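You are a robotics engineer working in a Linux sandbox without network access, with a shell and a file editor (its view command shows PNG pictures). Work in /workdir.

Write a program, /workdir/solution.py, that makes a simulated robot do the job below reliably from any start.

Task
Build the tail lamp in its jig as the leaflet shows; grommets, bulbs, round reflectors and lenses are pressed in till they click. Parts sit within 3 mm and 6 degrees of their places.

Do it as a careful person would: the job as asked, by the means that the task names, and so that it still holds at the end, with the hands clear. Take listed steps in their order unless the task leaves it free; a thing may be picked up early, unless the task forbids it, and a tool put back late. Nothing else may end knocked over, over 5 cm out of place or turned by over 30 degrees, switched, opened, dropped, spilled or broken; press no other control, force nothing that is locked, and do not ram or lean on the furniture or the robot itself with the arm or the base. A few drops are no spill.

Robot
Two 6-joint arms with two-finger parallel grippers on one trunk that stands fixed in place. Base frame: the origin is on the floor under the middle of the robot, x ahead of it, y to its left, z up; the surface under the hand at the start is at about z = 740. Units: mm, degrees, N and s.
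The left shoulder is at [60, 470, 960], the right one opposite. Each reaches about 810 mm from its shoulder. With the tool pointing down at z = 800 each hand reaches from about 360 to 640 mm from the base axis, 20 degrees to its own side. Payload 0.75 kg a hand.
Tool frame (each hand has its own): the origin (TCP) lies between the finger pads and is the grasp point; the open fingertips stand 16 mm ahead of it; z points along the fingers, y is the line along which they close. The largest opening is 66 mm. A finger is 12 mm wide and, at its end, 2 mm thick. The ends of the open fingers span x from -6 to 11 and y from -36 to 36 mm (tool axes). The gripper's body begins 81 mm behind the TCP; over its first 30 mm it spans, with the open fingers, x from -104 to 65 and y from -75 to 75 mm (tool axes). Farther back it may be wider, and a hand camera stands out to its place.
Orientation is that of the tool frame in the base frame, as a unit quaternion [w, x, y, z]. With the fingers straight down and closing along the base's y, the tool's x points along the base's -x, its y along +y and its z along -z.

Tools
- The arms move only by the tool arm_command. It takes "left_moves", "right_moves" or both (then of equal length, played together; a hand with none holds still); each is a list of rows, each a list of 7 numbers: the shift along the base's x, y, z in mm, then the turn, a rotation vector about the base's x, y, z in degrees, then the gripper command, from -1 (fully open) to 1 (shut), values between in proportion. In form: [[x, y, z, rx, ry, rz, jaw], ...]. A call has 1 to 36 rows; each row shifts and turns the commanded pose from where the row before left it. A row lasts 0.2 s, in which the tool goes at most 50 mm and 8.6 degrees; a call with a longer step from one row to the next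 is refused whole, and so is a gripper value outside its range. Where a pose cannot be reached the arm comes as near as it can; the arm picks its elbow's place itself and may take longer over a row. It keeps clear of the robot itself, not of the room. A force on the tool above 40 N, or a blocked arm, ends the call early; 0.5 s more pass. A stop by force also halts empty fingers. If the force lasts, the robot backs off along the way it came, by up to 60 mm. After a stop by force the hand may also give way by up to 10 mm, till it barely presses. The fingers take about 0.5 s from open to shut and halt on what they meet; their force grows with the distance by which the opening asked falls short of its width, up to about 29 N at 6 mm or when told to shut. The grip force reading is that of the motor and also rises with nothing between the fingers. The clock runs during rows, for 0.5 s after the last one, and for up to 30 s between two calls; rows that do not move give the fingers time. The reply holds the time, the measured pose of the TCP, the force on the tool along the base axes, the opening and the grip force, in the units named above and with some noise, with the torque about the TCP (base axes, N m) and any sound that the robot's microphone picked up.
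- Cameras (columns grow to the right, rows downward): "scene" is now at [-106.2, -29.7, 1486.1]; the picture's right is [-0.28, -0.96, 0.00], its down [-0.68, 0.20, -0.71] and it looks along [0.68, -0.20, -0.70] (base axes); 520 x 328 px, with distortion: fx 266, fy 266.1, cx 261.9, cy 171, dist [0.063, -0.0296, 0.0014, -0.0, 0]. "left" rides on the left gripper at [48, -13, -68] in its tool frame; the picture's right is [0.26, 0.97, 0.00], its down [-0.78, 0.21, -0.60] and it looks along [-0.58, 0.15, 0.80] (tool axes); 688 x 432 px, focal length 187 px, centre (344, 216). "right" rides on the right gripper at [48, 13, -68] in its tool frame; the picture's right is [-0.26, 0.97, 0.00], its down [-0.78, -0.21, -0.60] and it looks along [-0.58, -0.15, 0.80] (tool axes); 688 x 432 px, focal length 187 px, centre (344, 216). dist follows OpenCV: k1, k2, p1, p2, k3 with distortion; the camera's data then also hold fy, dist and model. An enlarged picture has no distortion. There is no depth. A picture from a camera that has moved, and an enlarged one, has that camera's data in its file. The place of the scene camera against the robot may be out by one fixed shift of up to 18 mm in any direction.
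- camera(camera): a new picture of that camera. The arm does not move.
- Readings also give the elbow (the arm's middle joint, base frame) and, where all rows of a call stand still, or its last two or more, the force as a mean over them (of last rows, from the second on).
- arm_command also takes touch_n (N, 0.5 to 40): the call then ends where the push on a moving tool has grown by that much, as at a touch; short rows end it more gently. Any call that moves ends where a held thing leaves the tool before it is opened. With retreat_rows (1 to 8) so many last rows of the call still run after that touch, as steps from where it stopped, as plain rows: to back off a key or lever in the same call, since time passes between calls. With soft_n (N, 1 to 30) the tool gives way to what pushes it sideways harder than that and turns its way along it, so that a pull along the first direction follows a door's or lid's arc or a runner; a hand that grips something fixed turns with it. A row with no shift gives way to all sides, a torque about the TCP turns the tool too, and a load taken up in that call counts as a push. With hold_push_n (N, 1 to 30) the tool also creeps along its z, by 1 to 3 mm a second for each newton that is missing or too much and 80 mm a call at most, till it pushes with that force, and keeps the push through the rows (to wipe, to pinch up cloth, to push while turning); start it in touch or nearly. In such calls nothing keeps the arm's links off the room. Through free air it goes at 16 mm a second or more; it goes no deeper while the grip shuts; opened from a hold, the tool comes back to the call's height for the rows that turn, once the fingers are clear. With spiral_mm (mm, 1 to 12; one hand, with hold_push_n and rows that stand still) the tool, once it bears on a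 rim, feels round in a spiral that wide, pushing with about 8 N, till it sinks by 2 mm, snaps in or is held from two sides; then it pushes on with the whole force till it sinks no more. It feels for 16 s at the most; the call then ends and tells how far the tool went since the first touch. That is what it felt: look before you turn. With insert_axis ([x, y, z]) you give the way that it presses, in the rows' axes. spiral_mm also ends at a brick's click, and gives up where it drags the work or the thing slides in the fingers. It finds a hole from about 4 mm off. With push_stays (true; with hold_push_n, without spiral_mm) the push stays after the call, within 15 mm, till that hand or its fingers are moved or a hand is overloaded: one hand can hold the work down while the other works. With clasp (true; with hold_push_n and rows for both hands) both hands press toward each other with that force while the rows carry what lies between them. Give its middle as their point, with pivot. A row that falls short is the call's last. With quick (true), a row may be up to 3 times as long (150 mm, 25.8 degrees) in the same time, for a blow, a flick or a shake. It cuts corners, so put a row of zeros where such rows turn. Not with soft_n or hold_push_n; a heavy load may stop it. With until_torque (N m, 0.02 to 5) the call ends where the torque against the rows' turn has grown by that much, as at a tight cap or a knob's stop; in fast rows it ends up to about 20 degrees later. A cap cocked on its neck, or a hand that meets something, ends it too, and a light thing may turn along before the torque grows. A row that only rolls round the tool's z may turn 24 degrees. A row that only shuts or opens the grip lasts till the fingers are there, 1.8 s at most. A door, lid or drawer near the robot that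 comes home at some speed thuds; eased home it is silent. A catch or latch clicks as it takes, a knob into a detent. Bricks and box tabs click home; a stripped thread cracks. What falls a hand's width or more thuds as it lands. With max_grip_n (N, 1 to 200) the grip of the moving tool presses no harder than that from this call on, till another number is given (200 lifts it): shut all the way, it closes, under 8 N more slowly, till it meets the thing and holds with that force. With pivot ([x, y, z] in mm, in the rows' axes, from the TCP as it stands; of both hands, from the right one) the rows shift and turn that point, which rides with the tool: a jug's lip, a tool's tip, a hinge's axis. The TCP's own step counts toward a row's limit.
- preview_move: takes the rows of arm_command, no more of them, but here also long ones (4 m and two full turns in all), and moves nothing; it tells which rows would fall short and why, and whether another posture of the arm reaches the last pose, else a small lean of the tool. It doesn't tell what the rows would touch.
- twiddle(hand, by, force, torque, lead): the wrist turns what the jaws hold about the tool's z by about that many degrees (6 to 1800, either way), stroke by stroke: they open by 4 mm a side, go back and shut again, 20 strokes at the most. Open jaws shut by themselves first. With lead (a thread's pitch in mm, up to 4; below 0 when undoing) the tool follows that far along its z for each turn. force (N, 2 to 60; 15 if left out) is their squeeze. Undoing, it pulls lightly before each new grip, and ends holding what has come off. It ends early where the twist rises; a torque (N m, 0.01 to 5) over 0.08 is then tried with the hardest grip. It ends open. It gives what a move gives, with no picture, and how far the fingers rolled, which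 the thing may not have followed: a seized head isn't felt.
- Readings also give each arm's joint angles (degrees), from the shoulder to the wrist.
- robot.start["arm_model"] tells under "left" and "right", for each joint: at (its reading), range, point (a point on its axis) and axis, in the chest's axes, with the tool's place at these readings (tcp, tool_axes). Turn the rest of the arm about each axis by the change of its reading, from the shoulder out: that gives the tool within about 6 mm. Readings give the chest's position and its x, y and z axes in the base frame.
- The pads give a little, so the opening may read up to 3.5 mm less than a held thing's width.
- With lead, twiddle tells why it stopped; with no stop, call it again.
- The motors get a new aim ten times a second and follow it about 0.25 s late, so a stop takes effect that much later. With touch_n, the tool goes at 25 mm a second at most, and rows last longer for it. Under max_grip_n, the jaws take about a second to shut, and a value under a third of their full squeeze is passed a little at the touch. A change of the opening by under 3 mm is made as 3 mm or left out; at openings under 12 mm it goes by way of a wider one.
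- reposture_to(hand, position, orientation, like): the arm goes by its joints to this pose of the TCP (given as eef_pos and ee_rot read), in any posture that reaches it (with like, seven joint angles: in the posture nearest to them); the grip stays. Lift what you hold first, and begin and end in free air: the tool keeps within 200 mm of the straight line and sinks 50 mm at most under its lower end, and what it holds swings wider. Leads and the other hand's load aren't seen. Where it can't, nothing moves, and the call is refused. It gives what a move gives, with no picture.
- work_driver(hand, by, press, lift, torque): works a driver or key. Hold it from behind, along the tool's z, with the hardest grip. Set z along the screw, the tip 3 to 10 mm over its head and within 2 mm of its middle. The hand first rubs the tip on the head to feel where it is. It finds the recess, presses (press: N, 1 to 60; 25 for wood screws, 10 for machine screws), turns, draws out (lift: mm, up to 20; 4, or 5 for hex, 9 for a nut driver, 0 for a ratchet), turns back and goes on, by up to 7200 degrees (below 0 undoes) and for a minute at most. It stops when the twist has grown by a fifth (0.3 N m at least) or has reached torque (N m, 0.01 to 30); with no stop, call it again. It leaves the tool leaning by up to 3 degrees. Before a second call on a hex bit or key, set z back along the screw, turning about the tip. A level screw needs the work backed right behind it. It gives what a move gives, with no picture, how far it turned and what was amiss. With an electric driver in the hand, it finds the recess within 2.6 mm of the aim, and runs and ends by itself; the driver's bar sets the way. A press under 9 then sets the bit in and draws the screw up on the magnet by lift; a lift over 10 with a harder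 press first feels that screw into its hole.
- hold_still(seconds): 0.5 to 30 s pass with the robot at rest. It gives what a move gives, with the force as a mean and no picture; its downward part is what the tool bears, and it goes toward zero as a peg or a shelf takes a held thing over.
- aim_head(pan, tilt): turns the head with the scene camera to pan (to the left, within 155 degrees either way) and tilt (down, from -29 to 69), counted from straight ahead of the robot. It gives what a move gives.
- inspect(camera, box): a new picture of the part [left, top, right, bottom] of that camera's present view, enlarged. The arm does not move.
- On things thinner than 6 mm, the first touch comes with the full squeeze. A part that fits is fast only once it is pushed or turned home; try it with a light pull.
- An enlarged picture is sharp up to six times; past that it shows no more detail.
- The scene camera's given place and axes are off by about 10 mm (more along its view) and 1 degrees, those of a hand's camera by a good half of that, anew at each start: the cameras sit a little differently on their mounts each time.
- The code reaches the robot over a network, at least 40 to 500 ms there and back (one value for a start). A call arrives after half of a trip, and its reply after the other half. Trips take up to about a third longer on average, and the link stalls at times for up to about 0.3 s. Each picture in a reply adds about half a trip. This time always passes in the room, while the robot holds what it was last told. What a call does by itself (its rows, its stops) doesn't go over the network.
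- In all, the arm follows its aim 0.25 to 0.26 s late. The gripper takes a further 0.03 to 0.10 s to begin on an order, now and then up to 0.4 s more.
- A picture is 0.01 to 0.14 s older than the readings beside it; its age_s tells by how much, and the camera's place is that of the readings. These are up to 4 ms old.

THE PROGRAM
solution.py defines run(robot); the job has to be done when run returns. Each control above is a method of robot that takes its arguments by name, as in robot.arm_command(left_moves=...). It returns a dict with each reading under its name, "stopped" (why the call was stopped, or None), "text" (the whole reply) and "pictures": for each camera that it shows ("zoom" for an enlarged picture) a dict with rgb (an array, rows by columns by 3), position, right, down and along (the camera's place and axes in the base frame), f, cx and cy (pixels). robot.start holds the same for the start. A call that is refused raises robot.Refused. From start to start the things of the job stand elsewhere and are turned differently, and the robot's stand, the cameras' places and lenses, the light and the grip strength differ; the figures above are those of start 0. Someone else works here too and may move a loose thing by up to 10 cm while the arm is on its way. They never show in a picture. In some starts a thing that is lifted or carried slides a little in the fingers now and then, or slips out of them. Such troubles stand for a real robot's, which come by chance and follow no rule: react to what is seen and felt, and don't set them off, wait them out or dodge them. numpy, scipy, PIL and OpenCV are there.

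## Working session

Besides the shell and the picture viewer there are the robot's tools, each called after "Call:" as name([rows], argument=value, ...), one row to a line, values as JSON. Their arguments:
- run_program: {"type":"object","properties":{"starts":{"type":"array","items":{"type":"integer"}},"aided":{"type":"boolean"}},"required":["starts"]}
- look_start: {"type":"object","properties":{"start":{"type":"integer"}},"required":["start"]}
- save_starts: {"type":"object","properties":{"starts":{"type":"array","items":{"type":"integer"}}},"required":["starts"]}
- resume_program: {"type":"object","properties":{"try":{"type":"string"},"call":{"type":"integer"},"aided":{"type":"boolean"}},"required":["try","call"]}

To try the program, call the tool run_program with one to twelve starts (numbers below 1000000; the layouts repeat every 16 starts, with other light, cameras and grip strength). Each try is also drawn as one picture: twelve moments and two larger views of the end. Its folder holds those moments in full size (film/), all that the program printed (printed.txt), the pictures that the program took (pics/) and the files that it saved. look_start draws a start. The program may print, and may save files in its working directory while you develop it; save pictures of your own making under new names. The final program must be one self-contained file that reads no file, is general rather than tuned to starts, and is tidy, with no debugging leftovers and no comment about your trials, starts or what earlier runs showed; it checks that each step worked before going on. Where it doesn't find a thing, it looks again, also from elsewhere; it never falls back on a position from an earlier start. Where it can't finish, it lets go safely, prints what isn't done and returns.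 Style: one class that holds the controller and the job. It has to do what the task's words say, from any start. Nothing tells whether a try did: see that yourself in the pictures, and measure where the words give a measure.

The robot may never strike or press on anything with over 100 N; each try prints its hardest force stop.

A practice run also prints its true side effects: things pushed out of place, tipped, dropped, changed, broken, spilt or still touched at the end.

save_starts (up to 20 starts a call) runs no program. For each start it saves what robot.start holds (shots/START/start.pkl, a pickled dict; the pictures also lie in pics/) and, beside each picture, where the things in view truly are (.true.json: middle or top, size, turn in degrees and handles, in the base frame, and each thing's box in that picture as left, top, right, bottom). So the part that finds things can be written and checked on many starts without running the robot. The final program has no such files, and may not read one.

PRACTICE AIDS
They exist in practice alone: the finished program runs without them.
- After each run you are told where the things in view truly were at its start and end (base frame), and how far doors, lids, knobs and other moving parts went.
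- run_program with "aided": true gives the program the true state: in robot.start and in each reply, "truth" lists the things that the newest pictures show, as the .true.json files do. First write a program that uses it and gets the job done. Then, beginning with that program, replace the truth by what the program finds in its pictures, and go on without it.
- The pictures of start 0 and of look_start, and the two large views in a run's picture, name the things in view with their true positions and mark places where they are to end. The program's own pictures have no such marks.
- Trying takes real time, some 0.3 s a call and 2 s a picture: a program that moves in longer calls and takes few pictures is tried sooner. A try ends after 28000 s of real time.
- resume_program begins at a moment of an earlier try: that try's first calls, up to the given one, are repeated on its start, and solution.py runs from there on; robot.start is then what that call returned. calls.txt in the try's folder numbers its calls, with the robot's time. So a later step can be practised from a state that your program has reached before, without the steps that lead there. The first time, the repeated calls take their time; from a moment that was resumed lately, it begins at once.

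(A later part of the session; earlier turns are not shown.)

```bash
cd /workdir; cat src/d_class.py | tail -n +261
```

```text
    def floor_at(self, point, *but):
        """The height of the bench, tray, jig or housing under a point."""
        height = BENCH
        for thing in self.known(*but):
            if thing.model.radius > 100 and thing.parent in (None, self.jig):
                W = self.world(thing)
                at = tuple(apply(inv(W), point)[:2])
                for solid in thing.model.shape:
                    if solid.radius > 50 and solid.points[:, 2].max() < 25 and cv2.pointPolygonTest(
                            cv2.convexHull(solid.points[:, :2].astype('f4')), at, True) > -5:
                        height = max(height, W[2, 3] + solid.points[:, 2].max())
        return height

    def on_lamp(self, W):
        at, points = (inv(self.world(self.jig)) @ W)[:2, 3], self.jig.model.points[:, :2]
        return self.jig.found and (points.min(0) < at).all() and (at < points.max(0)).all()

    def tray(self, name):
        """The tray that a kind of part comes in."""
        return self.trays[name in ('housing', 'reflector', 'red lens', 'amber lens')]

    def judge(self, view, thing, W, blockers=None):
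        """Fits a thing's outline near a guessed pose and rates the result by edges, colour and the way it lies."""
        model, eye, fixture = thing.model, self.world(view.camera), thing.name in FIXTURES
        blockers = blockers or self.blockers(view, thing, inv(eye) @ W)
        tilt, side, crowded = 5 if 1 < lean(W) < 179 else 1, 1 + 0.03 * model.radius, not fixture and self.on_lamp(W)
        raised = (W - self.grounded(view, thing, W))[2, 3] > 3
        propped = crowded or model.radius > 40 and not fixture and (tilt > 1 or raised)
        for _ in range(3 if propped else 1):
            spread = adjoint(inv(W) @ pose(apply(W, model.centre))) * [side, side, 8 if fixture else 3, tilt, tilt, 5]
            if propped:  # it may rest on other parts, anywhere along the line of sight
                spread[:3, 2], tilt = 12 * unit((inv(W) @ eye)[:3, 3] - model.centre), 5
            fit = locate(view, model, inv(eye) @ W, lambda _: blockers, spread)
            W = eye @ fit.T
        ground, scale = self.grounded(view, thing, W), view.f / fit.T[2, 3]
        fit.world, fit.tilt, fit.propped = W if propped else ground, tilt, propped
        fit.middle = apply(fit.world, model.centre)
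        fit.colour = np.r_[sample(view.colours[model.colour], skin(view, model, fit.T, blockers)), 0].mean(dtype=float)
        inner, outer = (silhouette(view, [(model.shape, fit.T)], mm * scale) for mm in (1, 5))
        fit.spill = 0 if fixture else np.r_[view.strange[outer > inner], 0].mean()
        chance = 0.25
        if crowded:  # edges that the lamp has anyway prove nothing
            chance += 0.7 * np.r_[view.lamp.query(edge_pixels(view, model.shape, fit.T, blockers, 6))[0] < 2, 0].mean()
        fit.merit = ((fit.score - chance) * np.sqrt(fit.length / scale / model.radius / 8) + 0.4 * fit.colour
                     - 0.6 * fit.spill + likelihood(model, fit.world))
        fit.sure = fit.score > 0.5 if thing is self.housing else fit.score > 0.7 and fit.spill < 0.1
        if thing.name.endswith('lens'):
            ribs = ribbing(view, fit.T) if unit(inv(fit.T)[:3, 3] - model.height * UP)[2] > 0.4 else 0.45
            fit.merit, fit.sure = fit.merit + 0.5 * (ribs - 0.45), fit.score > 0.45 and ribs > 0.55
        if view.camera is not self.head:  # a wrong reading often fits best when sunk into the ground
            fit.merit -= 0.04 * np.clip((ground - W)[2, 3] - 3 - 9 * propped, 0, 7.5)
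        elif thing.name.endswith('bulb'):  # upright, it looks as if it pointed away
            fit.merit += 0.1 * (lean(W) < 8)
        if thing.name == 'grommet':  # the trays' taller holders look much like one
            fit.merit -= any(norm(apply(self.world(tray), solid.centre) - fit.middle) < 8
                             for tray in self.trays for solid in tray.model.shape if solid.points[:, 2].max() > 18)
        return fit

    def grounded(self, view, thing, W, level=0):
        """Shifts a pose along the line of sight till the thing stands on what is under it, or that much higher."""
        centre, points = apply(W, thing.model.centre), apply(W, thing.model.points)
        ray = centre - self.world(view.camera)[:3, 3]
        ray, low = ray / ray[2], points[:, 2].min() - level
        if thing.name in FIXTURES:
            return pose(ray * (BENCH - W[2, 3])) @ W
        return pose(ray * (self.floor_at(centre + ray * (BENCH + 9 - low), thing) - low)) @ W

    def recognise(self, view, thing, pixel):
        """The best reading of a patch of colour as this thing, lying in any way."""
        model, eye = thing.model, self.world(view.camera)
        sighted = apply(eye, 500 * np.r_[(pixel - view.centre) / view.f, 1])
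        heart, best = model.centre if model.radius > 40 else model.shape[0].centre, Record(merit=-9)

        def guess(R, level):
            return inv(eye) @ self.grounded(view, thing, pose(sighted) @ R @ pose(-heart), level)

        for group, level in product(attitudes(model), (0, 22) if self.on_lamp(eye @ guess(pose(), 10)) else [0]):
            blockers = self.blockers(view, thing, guess(pose(), level))
            slid = [slide(view, model, guess(R, level), blockers, view.colours[model.colour]) for R in group]
            for _, T in sorted(slid, key=lambda item: -item[0] - likelihood(model, eye @ item[1]))[:5]:
                fit = self.judge(view, thing, self.grounded(view, thing, eye @ T, level), blockers)
                best = max(best, fit, key=lambda option: option.merit)
            if best.sure and thing.name != 'reflector':
                break
        return best

    def find_board(self, view, thing):
        """Looks for the jig or a tray: a rectangle of its colour with the bench round it."""
        uv = project(view, apply(inv(self.world(view.camera)), cells(4, BENCH + 9)))
        own, green = (((uv > 0) & (uv < view.size)).all(2) * sample(view.colours[name] * view.workplace, uv).astype('f4')
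                      for name in (thing.model.colour, 'bench'))
        near, half = np.moveaxis(np.mgrid[-240:241:4, -240:241:4], 0, 2), np.ptp(thing.model.points[:, :2], axis=0) / 2
        scores, yaws, fits = [], range(0, 180, 3), []
        for yaw in yaws:
            beyond = (abs(near @ rot([0, 0, yaw])[:2, :2]) - half).max(2)
            inside, rim = np.float32(beyond < 0), np.float32(abs(beyond - 8) < 8)
            scores.append(cv2.filter2D(own - 3 * green, -1, inside / inside.sum())
                          + cv2.filter2D(green - own, -1, rim / rim.sum()))
        best = np.max(scores, axis=0)
        for other in self.known():
            if other.name in FIXTURES:
                best[norm(cells(4, 0)[..., :2] - self.middle(other)[:2], axis=2) < 150] = -9
        for _ in range(2):
            i, j = np.unravel_index(best.argmax(), best.shape)
            for yaw in yaws[np.argmax([score[i, j] for score in scores])] + np.array([0, 180]):
                W = pose(cells(4, BENCH)[i, j]) @ turn(z=yaw) @ shift(*-thing.model.centre[:2])
                fits += [self.judge(view, thing, W)] * int(best[i, j] > 0.6)
            cv2.circle(best, (int(j), int(i)), 45, -9, -1)
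        if fits:
            facing = 0.15 * (thing is not self.jig)  # a tray's label is more likely to face the robot
            thing.fit = fit = max(fits, key=lambda option: option.merit + facing * option.world[0, 0])
            level = shift(*fit.world[:2, 3], BENCH) @ turn(z=bearing(fit.world[:, 0]))
            self.assume(thing, level, [30, 30, 0.2, 0.05, 0.05, 10])
            self.fuse(view.camera, thing, fit.T, fit.information)

    def lamp_edges(self, view):
        """A search tree over the edges of the jig and of all that has been fitted."""
        eye = inv(self.world(view.camera))
        lamp = [(thing.model.shape, eye @ self.world(thing)) for thing in self.things if thing.seat or thing is self.jig]
        edges = np.vstack([edge_pixels(view, shape, T, lamp, 2) for shape, T in lamp])
        return KDTree(np.vstack([edges, edges * (1, 1, -1, -1), np.zeros(4)]))

    def candidates(self, view, name, count, *but):
        """Pixels at which a part of that kind may show: patches of its colour that nothing known accounts for."""
        model, eye = KINDS[name], inv(self.world(view.camera))
        colour = view.colours[model.colour] * self.unexplained(view, model.colour, *but)
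        if name == 'bowl':
            colour = np.maximum(colour, 0.7 * view.strange)  # it mirrors all sorts of colours
        if model.radius < 40:
            bulk = np.ones((int(52 * view.scale),) * 2, 'u1')
            colour *= 1 - cv2.morphologyEx(cv2.dilate(view.strange, disc(2)), cv2.MORPH_OPEN, bulk)
        if view.camera is self.head:
            colour *= silhouette(view, [([tube(None, 0, 340, 0, 30)], eye @ self.world(board))
                                        for board in (self.jig, self.tray(name))], 0)
        pixels = blobs(colour * view.workplace, 0.75 * model.radius * view.scale, count)
        if name == 'grommet':
            holes, heads = (project(view, apply(eye @ self.world(self.tray(name)) @ shift(z=z), RINGS)) for z in (0, 5))
            pixels += list(heads[(sample(view.colours['dark'] * view.workplace, holes) > 0.5)
                                 & ((holes > 0) & (holes < view.size)).all(1)])
        return pixels

    def find(self, view, name, least):
        """Looks for the missing parts of one kind, in their seats and all over a view, and adopts the good readings."""
        model, tried = KINDS[name], []
        missing = [thing for thing in self.things if thing.name == name and not thing.found]
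        fits = [self.judge(view, missing[0], shift(z=3) @ self.world(seat))
                for seat in self.open_seats() if missing and seat.name == name and seat.parent.found]

        def worth(fit):
            taken = any(norm(fit.middle - self.middle(other)) < 0.7 * min(model.radius, 45) for other in self.known()
                        if other.model.radius < 100 and (other.name == name or not other.seat))
            doubts = sum(label == name and norm(fit.middle - spot) < 15 for label, spot in self.mirages)
            return -9 if taken or fit.score < 0.3 else fit.merit - 0.25 * doubts

        while missing:
            for pixel in self.candidates(view, name, len(missing) + (2 if model.radius > 40 else 6)):
                if all(norm(pixel - other) > 0.25 * model.radius * view.scale for other in tried):
                    tried.append(pixel)
                    fits.append(self.recognise(view, missing[0], pixel))
                    if worth(fits[-1]) > 0.7 and (fits[-1].spill < 0.15 or model.radius > 40):
                        break
            if not fits or max(map(worth, fits)) < least:
                return
            part, fit = missing.pop(0), max(fits, key=worth)
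            self.adopt(view, part, fit)
            part.spotted = fit.middle

    def adopt(self, view, thing, fit):
        """Takes a thing to lie as it was recognised; its height is in doubt where the ground is uneven."""
        W, points, tilt = fit.world, apply(fit.world, thing.model.points), 2 * fit.tilt
        rim = points[cv2.convexHull(points[:, :2].astype('f4'), returnPoints=False).ravel()]
        rim += unit(rim - rim.mean(0)) * 10 * (thing.model.radius < 40)
        floors = [self.floor_at(point, thing) for point in rim[::1 + len(rim) // 8]]
        rough = 0.6 + 0.5 * np.ptp(floors) + 10 * (fit.propped or max(floors) > BENCH + 15)
        rough += 2 * (view.camera is self.head)
        if thing.model.radius > 40 and rough < 3 and lean(W) < 4:
            W, tilt, rough = shift(*W[:2, 3], floors[0]) @ turn(z=bearing(W[:, 0])), 0.4, 0.6
        thing.fit, thing.votes, fit.rough = fit, 0, rough
        self.assume(thing, W, [20, 20, rough, tilt, tilt, 10])
        self.fuse(view.camera, thing, fit.T, fit.information)
        for slot in self.world(self.trays[0]) @ SLOTS:
            if thing.name.endswith('bulb') and lean(W) < 15 and norm(slot[:2, 3] - W[:2, 3]) < 6:
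                self.assume(thing, slot, [2, 2, 0.5, 2, 2, 3])
                self.observe(view, thing)
                thing.votes = 3 * np.cos(np.radians(np.arange(0, 360, 6)))
        self.respin(view, thing)

    def unexplained(self, view, colour, *but):
        """The pixels where no known thing can pass for that colour; those that nothing explains are marked strange."""
        eye = inv(self.world(view.camera))

        def outside(ignored):
            mask = np.ones(view.size[::-1], 'u1')
            for thing in self.known(*but):
                shape, T = thing.model.shape, eye @ self.world(thing)
                if thing is self.housing:  # it covers the jig
                    mask |= silhouette(view, [(shape, T)], 0)
                mask &= ~silhouette(view, [([solid for solid in shape if solid.colour not in ignored], T)], 1)
            return mask

        free = outside(('wood', 'brown'))
        view.strange = free * (sum(view.colours[name] for name in ('bench', 'wood', 'brown')) < 0.4)
        return free if colour == 'dark' else outside(('wood', 'brown', 'dark'))

    def take_stock(self, view):
        """Finds everything in the head camera's view: first where it was, then anywhere."""
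        view.colours, view.scale = colour_maps(view.rgb), view.f / 930
        green = cv2.morphologyEx((view.colours['bench'] > 0.5).astype('u1'), cv2.MORPH_OPEN, disc(8))
        _, labels, stats, _ = cv2.connectedComponentsWithStats(green)
        view.workplace = np.zeros(green.shape, 'u1')
        cv2.fillConvexPoly(view.workplace, cv2.convexHull(cv2.findNonZero(green * (stats[labels, 4] > 20000))), 1)
        for thing in self.known():
            if thing.name in FIXTURES:
                for far, turned in ((40, 8), (8, 3)):
                    self.observe(view, thing, 0.3, [far, far, 0, 0, 0, turned], repeated=True)
            elif not thing.parent and not self.on_lamp(thing.T):
                thing.found = self.observe(view, thing, np.clip(thing.fit.score - 0.15, 0.35, 0.5), repeated=True)
        for thing in (self.jig, *self.trays):
            if not thing.found:
                self.find_board(view, thing)
        view.lamp = self.lamp_edges(view)
        for name in ('red lens', 'amber lens', 'housing'):
            self.find(view, name, 0.3)
        for least in (0.6, 0.45, 0.3):
            for name in ('reflector', 'amber bulb', 'white bulb', 'bowl', 'collar', 'grommet'):
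                self.find(view, name, least)
        eye = inv(self.world(self.head))
        explained = silhouette(view, [(thing.model.shape, eye @ self.world(thing)) for thing in self.known()], 4)
        strange = cv2.morphologyEx((view.colours['bench'] < 0.5) * (1 - explained), cv2.MORPH_OPEN, disc(4))
        self.overview = Record(f=view.f, centre=view.centre, size=view.size, workplace=view.workplace,
                               strange=cv2.morphologyEx(strange, cv2.MORPH_CLOSE, disc(6)))
        self.map_bench()

    def map_bench(self):
        """Maps the bench top up to the wall, and how tall at most the things are that do not belong to the job."""
        view, eye = self.overview, inv(self.world(self.head))
        uv = project(view, apply(eye, cells(2, BENCH)))
        seen = ((uv > 15) & (uv < view.size - 15)).all(2)
        bench = seen & (sample(view.workplace, uv) > 0)
        self.wall = GRID[1] + 2 * np.argmax(bench.sum(0) > 20)
        solid = seen & (np.cumsum(bench.any(1)) > 15)[:, None] & (cells(2, 0)[..., 1] > self.wall + 15)
        height = np.zeros(seen.shape, 'f4')
        for z in range(0, 250, 5):
            solid &= sample(view.strange, project(view, apply(eye, cells(2, BENCH + z)))) > 0
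            height[solid] = z
        height[~seen & (cells(2, 0)[..., 0] > 400)] = 250
        self.bench, self.clutter = (a.repeat(2, 0).repeat(2, 1) for a in (bench.astype('u1'), height))
```

```bash
cd /workdir; cat src/e_move.py src/f_plan.py
```

```text
    # ------------------------------------------------------------ moving

    def tool(self, arm):
        return self.world(arm.tool)

    def pinch(self, arm):
        return apply(self.tool(arm), PINCH)

    def opening(self, arm):
        return self.reply[arm.hand + '_opening']

    def joints_for(self, arm, T):
        """The joint readings at which the tool truly is at T."""
        joints = inverse(arm.hand, inv(arm.links.parent.T) @ T @ inv(arm.tool.T))
        return joints - self.error_terms(joints - arm.links.errors[:6]) @ arm.links.errors

    def command(self, arm, aims, rest=0, **options):
        """Sends an arm through joint aims, one row each where that is slow enough; tells whether it got through."""
        rows, jaw = [], float(np.clip(1 - arm.jaw / 33, -1, 1))
        for joints in aims:
            T = forward(arm.hand, joints)
            step = np.r_[T[:3, 3] - arm.aim[:3, 3], rotvec(T @ inv(arm.aim))]
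            parts = int(max(norm(step[:3]) / 48, norm(step[3:]) / 8.4)) + 1
            rows += [[*(step / parts).tolist(), jaw]] * parts
            arm.aim = T
        rows += [[0, 0, 0, 0, 0, 0, jaw]] * rest
        for first in range(0, len(rows), 36):
            self.reply = self.robot.arm_command(**{arm.hand + '_moves': rows[first:first + 36]}, **options)
            self.follow(arm, self.reading(arm.hand))
            heard = str(self.reply.get('heard'))
            self.clicks += heard.count('click') + heard.count('snap') - heard.count('pop')
            if self.reply['stopped']:
                in_air = 'left the tool' in self.reply['stopped']
                arm.aim = forward(arm.hand, self.balance(arm.links.joints)) if in_air else self.reading(arm.hand)
                arm.astray = True
                return False
            if any('out of reach' in key for key in self.reply):
                arm.astray = True
                raise Setback(f'the {arm.hand} hand fell short of its place')
        return True

    def balance(self, joints):
        """The aim under which the joints stay at these readings."""
        return joints - DROOP - self.error_terms(joints)[:, 6:] @ SAG

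    def trace(self, arm, path, rest=1):
        """Moves the tool through true poses, aiming each joint ahead by what its friction will hold back."""
        route = np.array([arm.links.joints] + [self.joints_for(arm, T) for T in path])
        ahead = (4 * np.diff(route, axis=0)).clip(-FRICTION, FRICTION)
        if not self.command(arm, [self.balance(q) + lead for q, lead in zip(route[1:], ahead)], rest):
            raise Setback(f'the {arm.hand} arm was stopped: {self.reply["stopped"]}')
        return arm.links.joints - route[-1]

    def glide(self, arm, T, speed=10, rest=1):
        """A straight move at `speed` mm a row."""
        start = self.tool(arm)
        step = gap(start, T)
        rows = int(max(norm(step[:3]) / speed, norm(step[3:]) / 6)) + 1
        return self.trace(arm, [nudge(start, step * (k + 1) / rows) for k in range(rows)], rest)

    def settle(self, arm, T, within, tries, point=PINCH, weights=(1, 1, 0.5)):
        """Moves through free air to T and corrects until a point of the tool is that near, by weights along its axes."""
        for _ in range(tries):
            trust = 0.3 if norm(gap(self.tool(arm), T)[:3]) < 12 else 0.15
            self.glide(arm, T)
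            error, miss = gap(T, self.tool(arm)), apply(self.tool(arm), point) - apply(T, point)
            if arm.astray and norm(self.reply[arm.hand + '_ft_force']) < 8:
                arm.aim = nudge(arm.aim, min(trust + 0.04 * norm(miss), 0.8) * error.clip(-12, 12))
            else:
                arm.aim = nudge(arm.aim, trust * error.clip(-4, 4))
            if norm(miss @ T[:3, :3] * weights) < within:
                break
        return miss

    def grip(self, arm, opening, force=200):
        arm.jaw = min(opening, 66)
        if not self.command(arm, [], 3, max_grip_n=force):
            self.command(arm, [], 3)

    def travel(self, arm, goal, opening=None):
        """Goes up, across and down to a pose, high enough for the hand and its load to clear everything."""
        for other in self.arms.values():
            if other is not arm and not other.parked:
                self.park(other)
        arm.parked = False
        self.cross(arm, goal, opening)

    def park(self, arm):
        self.cross(arm, pose(PARK[arm.hand]) @ turn(y=180))
        if arm.astray:  # a move that was stopped or fell short has shifted the robot's aim
            arm.aim, arm.astray = forward(arm.hand, self.balance(arm.links.joints)), False
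        arm.parked = True

    def cross(self, arm, goal, opening=None):
        start, relief = self.tool(arm), cv2.dilate(self.relief(arm.held)[0], np.ones((41, 41), 'u1'))
        first, last = inverse(arm.hand, start), inverse(arm.hand, goal)
        way = gap(start, goal)
        rows = int(max(norm(way[:3]) / 34, norm(way[3:]) / 7, abs(last - first).max() / 9)) + 1
        path = [forward(arm.hand, q) for q in np.linspace(first, last, 2 * rows + 1)]
        path = [shift(*-leeway(T, self.wall).clip(-99, 0)) @ T for T in path]
        points = np.vstack([*hand_points(self.opening(arm)), hand_points(opening or self.opening(arm))[0]]
                           + ([apply(arm.held.T, arm.held.model.points)] if arm.held else []))
        cruise = max(T[2, 3] + (sample(relief.T, P[:, :2] - GRID) - P[:, 2]).max() + 17
                     for T in path for P in [apply(T, points)])
        path = [shift(z=max(min(cruise, BENCH + 230) - T[2, 3], 0)) @ T for T in path[::2]]
        rise, fall = path[0][2, 3] - start[2, 3], path[-1][2, 3] - goal[2, 3]
        path = path[:1] * (2 if rise > 5 else 0) + path[1:] + path[-1:] * int(fall > 10)
        arm.jaw = opening or arm.jaw
        self.trace(arm, path + [shift(z=z) @ goal for z in np.linspace(fall, 0, int(np.ceil(fall / 20)) + 1)[1:]])

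    def push(self, arm, T, force, rows=3):
        """Pushes with about that force (a vector) while the tool, in touch, is kept at T."""
        joints = self.joints_for(arm, T)
        load = torques(arm.hand, joints, force) / STIFFNESS
        slip = (4 * (self.joints_for(arm, pose(2 * unit(force)) @ T) - arm.links.joints)).clip(-FRICTION, FRICTION)
        start, end = inverse(arm.hand, arm.aim), self.balance(joints) + load + slip
        end[1:3] = min(end[1], 68), max(end[2], 25)
        return self.command(arm, np.linspace(start, end, rows + 1)[1:], 1)

    def ease(self, arm):
        """Takes the push off, so that nothing springs when the fingers open."""
        self.command(arm, [self.balance(arm.links.joints)], 1)

    # ------------------------------------------------------------ planning

    def relief(self, *but):
        """Height maps of all that stands on the bench, each grown by one of the margins."""
        height = np.full(GRID_SIZE, BENCH, 'f4')
        quads = np.concatenate([np.zeros((0, 4, 3))] + [
            apply(W, solid.quads[solid.normals @ W[2, :3] > 0.15])
            for thing in self.known(*but) for W in [self.world(thing)] for solid in thing.model.shape])
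        corners, tops = ((quads[..., 1::-1] - GRID[::-1]) * 8).round().astype('i4'), quads[..., 2].max(1)
        for k in np.argsort(tops):
            cv2.fillConvexPoly(height, corners[k], tops[k], shift=3)
        height = np.maximum(height, BENCH + self.clutter)
        return [cv2.dilate(height, disc(margin)) + margin for margin in MARGINS]

    @staticmethod
    def crowding(relief, tools, opening):
        """How near to things the hand comes at each of these poses: 0 when clear, infinite when it touches."""
        cost = np.zeros(len(tools))
        fingers, body = hand_points(opening)
        for points, levels in ((fingers, zip(relief, (0, 0, 0, 0), (np.inf, 2, 0.7, 0.2))),
                               (body, zip(relief[-1:] * 3, (0, 6, 15), (np.inf, 1, 0.3)))):
            P = points @ tools[:, :3, :3].transpose(0, 2, 1) + tools[:, None, :3, 3]
            for height, room, price in levels:
                cost[(P[..., 2] - sample(height.T, P[..., :2] - GRID) < room).any(1)] += price
        return cost

    def reach_costs(self, tools):
        """For each hand, how awkward it is to come down on each of these tool poses."""
        slant, roll = 180 - lean(tools), np.degrees(np.arcsin(abs(tools[:, 2, 1]).clip(0, 1)))
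        costs = np.full((2, len(tools)), np.inf)
        for row, hand in zip(costs, HANDS):
            span = norm(tools[:, :3, 3] - LINKS[5][2] * tools[:, :3, 2] - SHOULDER[hand], axis=1)
            fair = np.flatnonzero((slant < 65) & (roll < 46) & (span < 600))
            if len(fair):
                row[fair] = (np.maximum(*(strain(hand, shift(z=z) @ tools[fair], self.wall) for z in (0, 30)))
                             + (slant[fair] / 45) ** 4 + (roll[fair] / 20) ** 2)
        return costs

    def pose_costs(self, relief, tools, opening, touch=np.inf):
        costs = self.reach_costs(tools)
        fair = np.flatnonzero(np.isfinite(costs).any(0))
        costs[:, fair] += self.crowding(relief, tools[fair], min(opening, 66)).clip(0, touch)
        return costs

    def place_costs(self, relief, name, W):
        """The cost of having a part at W, for each hand, each likeness of the part and each grasp."""
        G = self.grasps[name]
        costs = np.zeros((2, *G.poses.shape[:2]))
        for width in set(G.widths):
            tools = W @ G.poses[:, G.widths == width]
            costs[..., G.widths == width] = self.pose_costs(relief, tools.reshape(-1, 4, 4), width + 8).reshape(
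                2, *tools.shape[:2])
        return costs + G.levers / 2

    def fitting_costs(self, name):
        """Fitting is surest with the hand nearly upright; a bulb's base shows best end on, with a little tilt."""
        G, bulb = self.grasps[name], name.endswith('bulb')
        tilts = (G.tilts - (15 if bulb else 5)) / 34
        return tilts ** 2 + tilts ** 6 + 1.5 * bulb * np.sin(np.radians(G.azimuths)) ** 2

    def resting_places(self, relief, part, tilts):
        """Poses on free, flat spots where a part can be put down at these tilts in order to take it anew."""
        model, height, places = KINDS[part.name], relief[0], []
        flat = (cv2.dilate(height, disc(1)) - cv2.erode(height, disc(1)) < 1) & (height < BENCH + 11)
        room = cv2.distanceTransform(flat * self.bench * (1 - self.lane), cv2.DIST_L2, 3)
        spots = 8 * np.argwhere(room[::8, ::8] > np.ptp(model.points[:, 1]) / 2 + 8)
        reach = np.array([norm(spots + GRID - SHOULDER[hand][:2], axis=1) for hand in HANDS])
        far = norm(spots + GRID - self.middle(part)[:2], axis=1)
        wishes = np.array([reach.max(0)] + [abs(reach[k] - ideal) + 0.3 * far for k in (0, 1) for ideal in (380, 480)])
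        spins = (0, 90) if model.radius > 40 else bearing(self.world(part)[2, 1::-1]) + np.array([-30, 0, 30])
        for tilt in tilts if len(spots) else ():
            for spin in spins if tilt and model.symmetry else [0]:
                R = turn(x=tilt) @ turn(z=spin) @ pose(-model.centre)
                sole = footprint(apply(R, model.points))
                for yaw in range(0, 360 if tilt else 360 // (model.symmetry or 360), 15 if model.radius > 40 else 30):
                    clear = sample(room.T, spots[:, None] + apply(turn(z=yaw), sole)[:, :2]).min(1)
                    best = set((wishes - 2 * clear.clip(0, 55) + 1e4 * (clear < 8)).argmin(1))
                    places += [shift(*spots[k] + GRID, height[tuple(spots[k])] - sole[0, 2]) @ turn(z=yaw) @ R
                               for k in best if clear[k] >= 8]
        return places

    def plan(self, part, seats):
        """The first leg of the cheapest way to a seat: the arm, the grasp, and where to put the part down, if at all.

        With no seats given, the part is only to be put down elsewhere.
        """
        relief, name, G = self.relief(part), part.name, self.grasps[part.name]
        take = self.place_costs(relief, name, self.world(part))
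        fits = np.array([self.place_costs(relief, name, self.world(seat)).min(1) for seat in seats]
                        or [take[:, 0] + np.inf]) + self.fitting_costs(name)
        fits -= 1.1 * fits.min((1, 2), keepdims=True).clip(0, 20)  # the easy seats are kept for the awkward parts
        failures = np.array([sum(seat is tried for tried in part.tried) for seat in seats] or [0])
        fits = fits * 3 ** min(len(part.tried), 2) + 20 * (failures - failures.min())[:, None, None]
        onward, places = [fits.min(0)], [None]
        if (take.min(1) + onward[0]).min() > take.min() + REGRASP:
            places += self.resting_places(relief, part, HANDLING[name].stops)
        if len(places) > 1:
            shaky = [3 * (name.endswith('bulb') and lean(W) < 45) for W in places[1:]]
            stops = np.array([self.place_costs(relief, name, W).min(1) + risk for W, risk in zip(places[1:], shaky)])
            rest = onward[0] if seats else 0
            for _ in range(3):
                through = stops + REGRASP + (stops + rest).min((1, 2), keepdims=True)
                rest = np.minimum(rest, through.min(0))
            onward += list(through)
        total = np.array(onward) + take.min(1)
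        place, hand, grasp = np.unravel_index(total.argmin(), total.shape)
        return Record(cost=total.min(), part=part, arm=self.arms[HANDS[hand]], width=G.widths[grasp],
                      grasp=G.poses[take[hand, :, grasp].argmin(), grasp], stop=places[place],
                      seat=seats and seats[fits[:, hand, grasp].argmin()])

    def release_pose(self, arm, places):
        """The one of these places at which the hand best puts its part, and the likeness of the part for it."""
        options, relief = likenesses(arm.held.model), self.relief(arm.held)
        tools = (shift(z=1.5) @ np.array(places)[:, None] @ options @ inv(arm.held.T)).reshape(-1, 4, 4)
        costs = (self.pose_costs(relief, tools, arm.width + 6, 6)
                 + self.pose_costs(relief, shift(z=2.5) @ tools, arm.width + 6))[HANDS.index(arm.hand)]
        costs += norm(rotvec(inv(self.tool(arm)) @ tools), axis=1) / 180
        if np.isinf(costs.min()):
            raise Setback(f'the {arm.held.name} lies awkwardly in the fingers')
        place, like = divmod(costs.argmin(), len(options))
        return places[place], options[like]

    def effort(self, W):
        """For poses W of the jig: about what it costs to bring all the parts there from where they lie."""
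        total = np.zeros(len(W))
        for name, G in self.grasps.items():
            seats, parts = [seat.T for seat in self.seats if seat.name == name], self.loose(name)
            if seats and parts:
                usual = np.flatnonzero((G.tilts % 15 == 0) & (abs(G.tilts) < 50))[::3 if name.endswith('bulb') else 1]
                relief = self.relief(*parts)
                for T, part in zip(seats, parts * len(seats)):
                    take = self.place_costs(relief, name, self.world(part)).min(1)[:, usual].clip(0, 50)
                    take = (take - take.min()).clip(0, REGRASP * (2 + part.model.radius / 30))
                    tools = (W @ NEST @ T)[:, None, None] @ G.poses[::1 + len(G.poses) // 18, usual]
                    fit = self.reach_costs(tools.reshape(-1, 4, 4)).reshape(2, *tools.shape[:3]).min(2)
                    total += (take[:, None] + fit + self.fitting_costs(name)[usual]).min((0, 2)).clip(0, 40)
        return total

    def plan_slide(self):
        """Where to slide the jig so that both arms reach it well, by which grasp, and which parts are in its way."""
        small = [part for part in self.known() if part.model.radius < 40]
        start, relief, G = self.world(self.jig), self.relief(self.jig, *small), self.grasps['jig']
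        room, overhang = (cv2.distanceTransform(mask.astype('u1'), cv2.DIST_L2, 3).T
                          for mask in (relief[0] < BENCH + 3, self.bench == 0))
        sole, spots = footprint(self.jig.model.points), np.reshape([self.middle(part)[:2] for part in small], (-1, 1, 2))

        def moved(x, y, yaw):
            return shift(x, y) @ start @ turn(z=yaw)

        def track(step):
            return np.array([apply(moved(*share * step), sole)[:, :2] for share in np.linspace(0, 1, 7)])

        def in_way(step):
            distances = norm(spots - track(step)[::2].reshape(-1, 2), axis=2).min(1)
            return [part for part, distance in zip(small, distances) if step.any() and distance < part.model.radius + 5]

        def passable(step):
            cell = track(step) - GRID
            clear = sample(room, cell)
            least = np.minimum(clear[0] - 1, np.clip(clear[0].min() - 1, 4, 12))
            return (clear > least).all() and sample(overhang, cell[-1]).max() < 35

        steps = [step for step in np.mgrid[-180:21:15, -105:151:15, -30:31:6].reshape(3, -1).T if passable(step)]
        steps = np.array([(0, 0, 0)] + steps[::1 + len(steps) // 400])
        costs = (self.effort(np.array([moved(*step) for step in steps])) + norm(steps / (50, 50, 10), axis=1)
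                 + [sample(overhang, track(step)[-1] - GRID).max() / 10 + REGRASP * len(in_way(step)) for step in steps])
        take, holds = self.place_costs(self.relief(), 'jig', start), (start @ G.poses[0] @ pose(PINCH))[:, :3, 3]
        for k in np.argsort(costs)[:min((costs < costs[0] - SLIDE).sum(), 40)]:
            goal, across = moved(*steps[k]), np.cross(UP, unit(steps[k] * (1, 1, 0)))
            grips = ((take + self.place_costs(relief, 'jig', goal))[:, 0]
                     + abs((holds - self.middle(self.jig)) @ across) / 10  # a pull off its middle turns the jig
                     + [3 * abs(unit(holds - SHOULDER[hand]) @ across) for hand in HANDS])  # an arm is soft sideways
            if np.isfinite(grips.min()):
                hand, grasp = np.unravel_index(grips.argmin(), grips.shape)
                return Record(part=self.jig, arm=self.arms[HANDS[hand]], width=G.widths[grasp], grasp=G.poses[0, grasp],
                              goal=goal, in_way=in_way(steps[k]), track=track(steps[k]))
        return None
```

```bash
cd /workdir; cat src/g_job.py | head -250
```

```text
    # ------------------------------------------------------------ looking round

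    def survey(self):
        """Takes the hands out of the way and finds everything on the bench."""
        for arm in self.arms.values():
            if not arm.parked:
                self.park(arm)
        if not self.head.aimed:
            self.reply = self.robot.aim_head(pan=0, tilt=52)
        tiles = [self.enlarge((u, v)) for v in (-0.135, 0.135) for u in (-0.57, -0.155, 0.26, 0.675)]
        if not self.head.aimed:
            self.head.T, self.head.aimed = self.camera_pose(tiles[0]), True
        self.take_stock(make_view(self.head, *stitch(tiles)))

    def viewpoints(self, arm, target, azimuth, distance, stances):
        """Tool poses, with their costs, that have the hand's camera that far from a point and looking at it.

        A stance is the tool's tilt with the slope at which the camera looks down.
        """
        relief, options = self.relief(), []
        for swing in (0, -30, 30, -60, 60, -100, 100, -140, 140):
            for tilt, slope in stances:
                heading = turn(z=azimuth + swing)
                eye = apply(pose(target) @ heading @ turn(y=slope), [-distance, 0, 0])
                T = pose(eye) @ heading @ turn(y=180 - tilt) @ pose(-arm.camera.T[:3, 3])
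                while inverse(arm.hand, T)[2] < 42:
                    T[:2, 3] -= 10 * unit(T[:2, 3] - SHOULDER[arm.hand][:2])
                askew = 1 - unit(apply(inv(T @ arm.camera.T), target))[2]
                cost = (strain(arm.hand, T, self.wall) + self.crowding(relief, shift(z=-10) @ T[None], 66)[0]
                        + (swing / 70) ** 2 + slope / 50 + norm(apply(T, arm.camera.T[:3, 3]) - eye) / 60
                        + 30 * max(askew - 0.15, 0))
                options += [(cost, T)] * int(np.isfinite(cost))
        return options

    def view_from(self, arm, options, opening=66):
        if not options:
            raise Setback(f'the {arm.hand} hand finds no place to look from')
        self.travel(arm, min(options, key=lambda option: option[0])[1], opening)

    def orient(self, view, *but):
        """Places a hand's picture by the large things that it shows."""
        eye = inv(self.world(view.camera))
        shown = [(len(outline(view, thing.model.shape, eye @ self.world(thing))[0]), thing)
                 for thing in self.known(*but) if thing.model.radius > 100 and thing.parent is not view.camera.parent]
        return [thing for count, thing in sorted(shown, key=lambda item: -item[0])[:2]
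                if count > 100 and self.observe(view, thing)]

    def calibrate(self, arm):
        """Learns where the hand's camera sits by the fingers, and the arm's errors by the things on the bench."""
        landmark = self.housing if arm.hand == 'left' else self.trays[0]
        for thing, swing, tilt, opening in ((self.jig, 0, 15, 66), (landmark, 30, 0, 24), (self.jig, -35, 30, 66),
                                            (landmark, -30, 25, 66), (self.jig, 40, 10, 66)):
            target = self.middle(thing if thing.found else self.jig)
            azimuth = bearing(target - SHOULDER[arm.hand]) + swing
            self.view_from(arm, self.viewpoints(arm, target, azimuth, 230, [(tilt, 50), (0, 70)]), opening)
            if swing in (0, 30):
                fingers = kind(finger_shape(self.opening(arm))[:2])
                view = self.look(arm, apply(self.tool(arm), [4, 0, 0]), 25 + opening / 4)
                fit = self.sighting(view, arm.tool, fingers)
                if fit.score > 0.35:
                    self.fuse(arm.camera, arm.tool, fit.T, fit.information)
            self.orient(self.look(arm))

    def scan(self, arm, point, radius, *but):
        """An enlarged picture from a hand's camera, made ready for finding parts in it."""
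        view = self.look(arm, point, radius)
        self.orient(view, *but)
        view.colours, view.scale = colour_maps(view.rgb), view.f / apply(inv(self.world(arm.camera)), point)[2]
        view.workplace = 1 - silhouette(view, [(finger_shape(66), inv(arm.camera.T))], 4)
        view.lamp = self.lamp_edges(view)
        return view

    def loose(self, name):
        return [part for part in self.known() if part.name == name and not part.seat]

    def seek(self, name):
        """Looks for a missing part with the head camera, then from above with the hands' cameras."""
        self.survey()
        spots = [np.array([x, y, BENCH]) for x in (370, 520, 670) for y in range(-550, 551, 220)]
        home = self.middle(self.tray(name))
        for spot in sorted(spots, key=lambda point: norm(point - home)):
            if self.loose(name):
                return
            arm = self.arms['left' if spot[1] > 0 else 'right']
            self.view_from(arm, self.viewpoints(arm, spot, bearing(spot - SHOULDER[arm.hand]), 300, [(5, 75), (15, 60)]))
            self.orient(self.look(arm))
            self.find(self.scan(arm, spot, 105 + KINDS[name].radius), name, 0.42)
        if not self.loose(name):
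            self.mirages.clear()
            raise Setback(f'no {name} is to be seen')

    def examine(self, arm, part, azimuth):
        """Looks at a loose part from the side to find just how it lies; an odd pose needs a second view to agree."""
        centre, model, options, best = self.middle(part), part.model, [], 0
        for cost, T in self.viewpoints(arm, centre, azimuth, 165 + model.radius / 2, [(20, 42), (5, 50), (5, 65)]):
            eye = inv(T @ arm.camera.T)
            points = apply(eye @ self.world(part), model.points[::7])
            covered = hidden(points, [(thing.model.shape, eye @ self.world(thing)) for thing in self.known(part)])
            masked = hidden(1.5 * points - 0.5 * points.mean(0), [(finger_shape(66), inv(arm.camera.T))])
            options.append((cost + 4 * covered.mean() + 8 * masked.mean(), T))
        for _ in range(3):
            self.view_from(arm, options)
            options = [(cost - min(norm(gap(T, self.tool(arm))), 110) / 40, T) for cost, T in options]
            view = self.scan(arm, self.middle(part), model.radius + 25, part)
            if model.radius > 40 and not best and lean(self.world(part)) < 4 and not self.on_lamp(self.world(part)):
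                self.loosen(part, [3, 3, 0, 0, 0, 2])
                if (self.observe(view, part, 0.5, [6, 6, 2, 2, 2, 6])
                        and (part is self.housing or ribbing(view, self.relative(arm.camera, part)[0]) > 0.55)):
                    return
            agrees = best and self.observe(view, part, 0.35, [1, 1, 4, 4, 4, 4])
            T, fit = self.relative(arm.camera, part)[0], Record(merit=-9)
            for pixel in project(view, apply(T, model.shape[0].centre)), *self.candidates(view, part.name, 2, part):
                if fit.merit < 0.5:
                    fit = max(fit, self.recognise(view, part, pixel), key=lambda option: option.merit)
            known = self.judge(view, part, self.world(part))
            if agrees and known.merit > max(fit.merit - 0.08, 0.3):
                return self.respin(view, part)
            upright = max(lean(fit.world), lean(self.world(part))) < 8
            fit = max(fit, known, key=lambda option: option.merit)
            if fit.score > 0.35 and fit.merit > max(best - 0.25, 0.3):
                best = max(best, fit.merit)
                self.adopt(view, part, fit)
                if upright and fit.score > 0.5 and fit.rough < 2:
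                    return
        if best < 0.5:
            self.miss(part)

    def miss(self, thing):
        self.mirages.append((thing.name, thing.spotted))
        thing.found = False
        raise Setback(f'the {thing.name} is not where it was seen')

    # ------------------------------------------------------------ handling

    def holds(self, arm):
        return -5.7 < self.opening(arm) - arm.width < 3

    def seize(self, plan):
        """Comes down on a thing till the open fingers stand round it, and shuts them."""
        arm, thing = plan.arm, plan.part

        def above(height):
            T = self.world(thing) @ plan.grasp
            return pose(height * unit(UP - T[2, 1] * T[:3, 1])) @ T

        top = apply(self.world(thing), thing.model.points)[:, 2].max() - apply(above(0), PINCH)[2]
        self.travel(arm, above(top + 28), 66)
        self.loosen(thing, [0.5, 0.5, 0, 0, 0, 0.5])
        view = self.look(arm, self.middle(thing), thing.model.radius + 10)
        if not self.observe(view, thing, 0.35, [6, 6, 1.5 * (thing is not self.jig), 0, 0, 8]):
            self.miss(thing)
        hold = above(0)
        self.respin(view, thing)
        plan.grasp = inv(self.world(thing)) @ hold
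        arm.jaw, arm.width = min(plan.width + 9, 66), plan.width
        for _ in range(2):
            self.settle(arm, above(top + 9), 2, 3)
            if norm(self.settle(arm, above(0), 1.4, 4, weights=(0.8, 1.4, 1))) < 4:
                return self.grip(arm, 0, 16 if thing.name == 'grommet' else 200)
        raise Setback(f'the fingers did not get round the {thing.name}')

    def take(self, plan):
        """Grips a part and checks by their opening that the fingers have it; they centre it between them."""
        arm, part, hold = plan.arm, plan.part, apply(plan.grasp, PINCH)
        self.seize(plan)
        arm.held, arm.origin, part.votes = part, self.world(part), 0.6 * part.votes
        self.attach(part, arm.tool)
        if not self.holds(arm):
            raise Setback(f'the fingers did not close on the {part.name}')
        self.loosen(part, [0.7, 1.5, 0.5, 3, 2, 3], self.tool(arm) @ pose(PINCH))
        across = np.r_[part.T[1, :3], np.radians(np.cross(hold, part.T[1, :3]))] / 0.25
        self.fuse(arm.tool, part, shift(y=-0.15 - apply(part.T, hold)[1]) @ part.T, np.outer(across, across))

    def lift(self, arm, height=30):
        self.glide(arm, shift(z=height) @ self.tool(arm), rest=0)

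    def let_go(self, arm, parent=None, height=38):
        """Opens the fingers a little and draws them up and away."""
        part, arm.held = arm.held, None
        part.model = KINDS[part.name]
        self.ease(arm)
        self.attach(part, parent)
        self.loosen(part, [1, 1, 2, 4, 4, 3])
        self.grip(arm, max(arm.width, self.opening(arm)) + (3 if part.name.endswith('bulb') else 6))
        self.lift(arm, height)

    def sight(self, arm, seat=None):
        """Measures the held part and its seat, or else the things round it, in one picture."""
        part, pads = arm.held, self.tool(arm) @ pose(PINCH)
        if not self.holds(arm):
            raise Setback(f'the {part.name} has slipped out')
        if part.name == 'grommet':
            part.model = squashed(KINDS[part.name], part.T[1, :3], self.opening(arm) + 1.25)
        aim = (self.middle(part) + self.world(seat or part)[:3, 3]) / 2
        view = self.look(arm, aim, part.model.radius + 22)
        self.loosen(part, [0.3, 0.1, 0.3, 0.5, 2, 0.5], pads)
        if not any(self.observe(view, part, 0.3, [4 * k, 0.5, 4 * k, 3, 12 * k, 3], pads) for k in (1, 2.5)):
            raise Setback(f'the {part.name} has turned in the fingers')
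        if seat:
            self.loosen(seat.parent, [0.3, 0.3, 0, 0, 0, 0.15])
            view.placed = self.observe(view, seat.parent, 0.3, [4, 4, 0.5, 0, 0, 2])
            if part is self.housing:
                overhead = self.glance(self.middle(part))
                view.placed |= self.observe(overhead, self.jig, 0.25)
                self.observe(overhead, part, 0.25)
        else:
            self.orient(view)
        return view

    def put_down(self, arm, places):
        """Sets the held part down gently at the best of these places."""
        part, (W, like) = arm.held, self.release_pose(arm, places)

        def over(height):
            return shift(z=height) @ W @ like @ inv(part.T)

        self.travel(arm, over(22))
        with suppress(Setback):
            self.sight(arm)
        self.settle(arm, over(3), 2, 2)
        self.push(arm, over(0), -2 * UP)
        self.let_go(arm)

    def slide_jig(self, plan):
        """Grips the jig, bears half of its weight and draws it over the bench, as hard as it takes."""
        arm, pull, done = plan.arm, 0, 0
        self.seize(plan)
        start = self.world(self.jig)
        grasp, way = inv(start) @ self.tool(arm), gap(start, plan.goal)
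        length = norm(way * (1, 1, 0, 0, 0, 2))

        def place():
            heading = turn(z=bearing(self.tool(arm)[:, 1]) - bearing(grasp[:, 1]))
            return shift(*(self.pinch(arm) - apply(heading @ grasp, PINCH))[:2], BENCH) @ heading

        for _ in range(45):
            if done > length - 4 or not self.holds(arm):
                break
            force = pull * start[:3, :3] @ way[:3] / length + 15 * UP
            if not self.push(arm, nudge(start, way * min(1, (done + 8) / length)) @ grasp, force):
                break
            before, done = done, gap(start, place()) @ (way * (1, 1, 0, 0, 0, 4)) / length
            pull = np.clip(pull + 1.5 - (done - before) / 5, 0, 24)
        self.assume(self.jig, place(), [6, 6, 0.2, 0.05, 0.05, 4])
        self.ease(arm)
        self.grip(arm, plan.width + 14)
        self.lift(arm, 80)
        if not self.observe(self.look(arm), self.jig) or done < length - 20:
            raise Setback('the jig did not slide to its place')
```

```bash
cd /workdir; cat src/g_job.py | tail -n +251
```

```text
    # ------------------------------------------------------------ fitting

    def offset(self, part, seat):
        """The shift of a part from its seat, and the least turn that would bring it there."""
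        S, W = self.world(seat), self.world(part)
        D = inv(S) @ W
        angle = norm(rotvec(likenesses(part.model) @ D), axis=1).min() if part.model.symmetry else lean(D)
        return W[:3, 3] - S[:3, 3], angle

    def insert(self, arm, seat):
        """Feels the held part into its seat, trying round it and twisting where it meets the rim, and pushes it down."""
        part, how, (_, like) = arm.held, HANDLING[seat.name], self.release_pose(arm, [self.world(seat)])
        twists = np.arange(5 if part.name.endswith('bulb') else 1 + bool(part.model.symmetry)) * 160 / part.model.radius

        def over(height, aside=(0, 0), twist=0):
            return shift(*aside, height) @ self.world(seat) @ turn(z=twist) @ like @ inv(part.T)

        def height():
            return self.offset(part, seat)[0][2]

        def enters(aside, twist):
            self.push(arm, over(height() - 1, aside, twist), -7 * UP)
            return self.clicks > 0 or height() < how.entry - 2.2

        self.travel(arm, over(how.entry + 22))
        view = self.sight(arm, seat)
        if not view.placed and len(part.tried) == 1:
            raise Setback(f'the {seat.parent.name} is not where it was seen')
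        self.respin(view, part)
        like = self.release_pose(arm, [self.world(seat)])[1]
        if norm(rotvec(inv(over(0)) @ self.tool(arm))) > 25:
            self.travel(arm, over(how.entry + 22))
        for attempt, aside in enumerate(SEEK):
            if attempt % 2 == 0:
                self.settle(arm, over(how.entry + 6), 2, 2, part.T[:3, 3])
                self.sight(arm, seat)
            self.settle(arm, over(how.entry + 3, aside), 1, 4, part.T[:3, 3])
            self.glide(arm, over(how.entry - 3, aside), 2.5)
            self.push(arm, over(height() - 1, aside), -4 * UP)
            twist = next((twist for twist in twists * (-1) ** attempt if enters(aside, twist)), None)
            if twist is None:
                self.ease(arm)
                continue
            if part.name.endswith('bulb'):
                part.T, twist = part.T @ turn(z=-twist), 0
            aside = self.offset(part, seat)[0][:2] / 2
            for force in range(10, 1 + (how.push if lean(self.tool(arm)) > 152 else min(how.push, 10)), 4):
                before = height()
                if self.clicks > 0 or not self.push(arm, over(before, aside, twist / 2), -force * UP):
                    break
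                if not how.clicks and height() > before - 1:
                    break
            if self.clicks > 0:
                return
            self.ease(arm)
            self.sight(arm, seat)
            if height() < how.entry - 2.2 and self.is_started(part, seat):
                return
        raise Setback(f'the {part.name} does not go in')

    def press(self, part):
        """Presses on a part's top with the fingertips, harder and harder till it clicks or is down."""
        how, top, clicks = HANDLING[part.name], apply(self.world(part), part.model.height * UP), self.clicks
        stances = [(turn(z=azimuth) @ turn(y=180 - tilt), np.array([4 + np.clip(tilt / 2, -5, 5), 0, 16]))
                   for azimuth in range(0, 360, 10) for tilt in range(-10, 46, 5)]
        tools = np.array([pose(top + 6 * UP) @ heading @ pose(-tip) for heading, tip in stances])
        costs = self.pose_costs(self.relief(part), tools, how.tips, 9) + ((180 - lean(tools)) / 15) ** 2
        costs += [norm(rotvec(inv(self.tool(arm)) @ tools), axis=1) / 60 + 4 * arm.parked for arm in self.arms.values()]
        hand, best = np.unravel_index(costs.argmin(), costs.shape)
        arm, (heading, tip) = self.arms[HANDS[hand]], stances[best]

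        def over(z):
            return shift(*top[:2], z) @ heading @ pose(-tip)

        if np.isinf(costs.min()):
            raise Setback(f'no hand can press on the {part.name}')
        self.travel(arm, over(top[2] + 15), how.tips)
        self.grip(arm, how.tips)
        self.observe(self.look(arm, top, 60), self.housing)
        top = apply(self.world(part), part.model.height * UP)
        self.settle(arm, over(top[2] + 5), 1.2, 4, tip)
        self.push(arm, over(top[2]), -4 * UP)
        for force in (10, 16, 22, 26, 30, 34) if clicks < how.clicks else (8, 12, 14):
            if self.clicks > clicks or not self.push(arm, over(apply(self.tool(arm), tip)[2]), -force * UP):
                break
        self.ease(arm)
        self.lift(arm, 25)
        return arm

    def is_started(self, part, seat):
        """Whether a part stands in its seat straight enough to be pressed home."""
        shifted, turned = self.offset(part, seat)
        depth = HANDLING[part.name].entry - shifted[2]
        return depth > 0 and norm(shifted[:2]) < (6 if depth > 4.5 else 3.2) and turned < 330 / part.model.radius

    def is_home(self, part, seat):
        shifted, turned = self.offset(part, seat)
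        return norm(shifted) < 2.5 and turned < min(6, 250 / part.model.radius)

    def fit(self, arm, seat):
        """Puts the held part into its seat, presses it till it clicks and looks whether it is home."""
        part, how = arm.held, HANDLING[seat.name]
        self.clicks = min(self.clicks, 0) * (part.name == 'collar')  # a collar may have pulled its grommet loose
        part.tried.append(seat)
        self.insert(arm, seat)
        self.let_go(arm, seat.parent, 30)
        try:
            for presses in range(3):
                view = self.look(arm, self.middle(part), part.model.radius + 30)
                self.observe(view, seat.parent, 0.3, [3, 3, 2, 1, 1, 2] * (seat.parent is self.housing))
                self.assume(part, seat.T, [0.5, 0.5, 3, 1.5, 1.5, 1], seat.parent)
                seen = self.observe(view, part, 0.3, [3, 3, 4, 10, 10, 3])
                if self.clicks >= how.clicks and (how.clicks or seen and self.is_home(part, seat)):
                    return self.record(part, seat)
                if presses == 2 or not (seen and how.tips and self.is_started(part, seat)):
                    raise Setback(f'the {part.name} is not home')
                arm = self.press(part)
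        finally:
            if not part.seat:
                self.attach(part, None)

    def record(self, part, seat):
        """Notes a part as fitted; should the housing have left its place meanwhile, that is to be done again."""
        part.seat, seat.part, self.clicks, nest = seat, part, 0, self.seats[0]
        self.attach(part, seat.parent)
        if HANDLING[part.name].clicks:
            self.assume(part, seat.T, np.full(6, 0.3), seat.parent)
        if norm(self.offset(self.housing, nest)[0]) > 4:
            self.housing.seat = nest.part = None
            self.attach(self.housing, None)

    # ------------------------------------------------------------ the job

    def handle(self, plan, seats):
        """Looks closely at a part, takes it, and fits it or puts it down elsewhere."""
        part, centre = plan.part, self.middle(plan.part)
        if np.isfinite(plan.cost):
            self.examine(plan.arm, part, bearing((self.world(part) @ plan.grasp)[:, 1]) - 90)
        else:
            hand = 'left' if centre[1] > 0 else 'right'
            self.examine(self.arms[hand], part, bearing(centre - SHOULDER[hand]))
        under = next((seat for seat in seats if norm(self.offset(part, seat)[0]) < 7), None)
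        if under and (self.clicks > 0 if HANDLING[part.name].clicks else self.is_home(part, under)):
            return self.record(part, under)
        plan = self.plan(part, seats)
        if np.isinf(plan.cost):
            raise Setback(f'there is no way to take the {part.name}')
        self.take(plan)
        self.lift(plan.arm)
        if part.name.endswith('bulb'):
            self.respin(self.sight(plan.arm), part)
        if plan.stop is None:
            self.fit(plan.arm, plan.seat)
        else:
            self.put_down(plan.arm, [plan.stop])

    def open_seats(self):
        """The empty seats of the leaflet's first unfinished step."""
        empty = [seat for seat in self.seats if not seat.part]
        return [seat for seat in empty if seat.name == empty[0].name]

    def advance(self):
        """Handles the part that is easiest to bring to one of the open seats."""
        seats = self.open_seats()
        if not self.loose(seats[0].name):
            self.seek(seats[0].name)
        plans = [self.plan(part, seats) for part in self.loose(seats[0].name)]
        self.handle(min(plans, key=lambda plan: plan.cost - 50 * self.on_lamp(plan.part.T)), seats)

    def clear_hands(self):
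        """After a setback: sets down what a hand still holds and draws the hands up."""
        for arm in self.arms.values():
            part = arm.held
            if part and self.holds(arm) and self.clicks < 1:
                with suppress(Setback):
                    self.lift(arm)
                    rests = part.model.rests
                    tilts = {*HANDLING[part.name].stops, rests[abs(rests - lean(arm.origin)).argmin()]}
                    self.put_down(arm, self.resting_places(self.relief(part), part, tilts) or [arm.origin])
            with suppress(Setback):
                if arm.held:
                    self.let_go(arm)
                    part.found = self.clicks > 0
                elif not arm.parked:
                    self.lift(arm)

    def persist(self, step, done, tries):
        """Repeats a step till it is done, with a fresh look after every setback; tells whether it got done."""
        look = False
        for _ in range(tries):
            if done():
                break
            try:
                if look:
                    self.survey()
                look = False
                step()
            except Setback as trouble:
                print(f'Trying again: {trouble}.')
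                self.clear_hands()
                look = True
        return done()

    def prepare(self):
        """Finds the things and learns the arms' errors."""
        if not self.jig.found:
            self.survey()
        if not self.jig.found:
            raise Setback('the jig is not to be seen')
        for arm in self.arms.values():
            if not arm.calibrated:
                self.calibrate(arm)
                arm.calibrated = True
        self.map_bench()

    def place_jig(self):
        """Brings the jig within easy reach of both arms, after moving what lies in its way."""
        plan = self.plan_slide()
        if not plan:
            self.jig_placed = True
        elif plan.in_way:
            cv2.fillConvexPoly(self.lane, cv2.convexHull((plan.track - GRID).reshape(-1, 2)[:, ::-1].astype('i4')), 1)
            self.lane = cv2.dilate(self.lane, disc(15))
            self.handle(self.plan(plan.in_way[0], []), [])
        else:
            self.slide_jig(plan)

    def build(self):
        """Goes through the leaflet's steps in their order."""
        if self.persist(self.prepare, lambda: all(arm.calibrated for arm in self.arms.values()), 4):
            self.persist(self.place_jig, lambda: self.jig_placed, 6)
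            self.lane[:] = 0
            for count in range(len(self.seats)):
                if not self.persist(self.advance, lambda: sum(bool(seat.part) for seat in self.seats) > count, 12):
                    break
        for arm in self.arms.values():
            with suppress(Setback):
                if not arm.parked:
                    self.park(arm)
        undone = [seat.name for seat in self.seats if not seat.part]
        print('Not fitted: ' + ', '.join(undone) if undone else 'The tail lamp is built.')


def run(robot):
    LampBuilder(robot).build()
```

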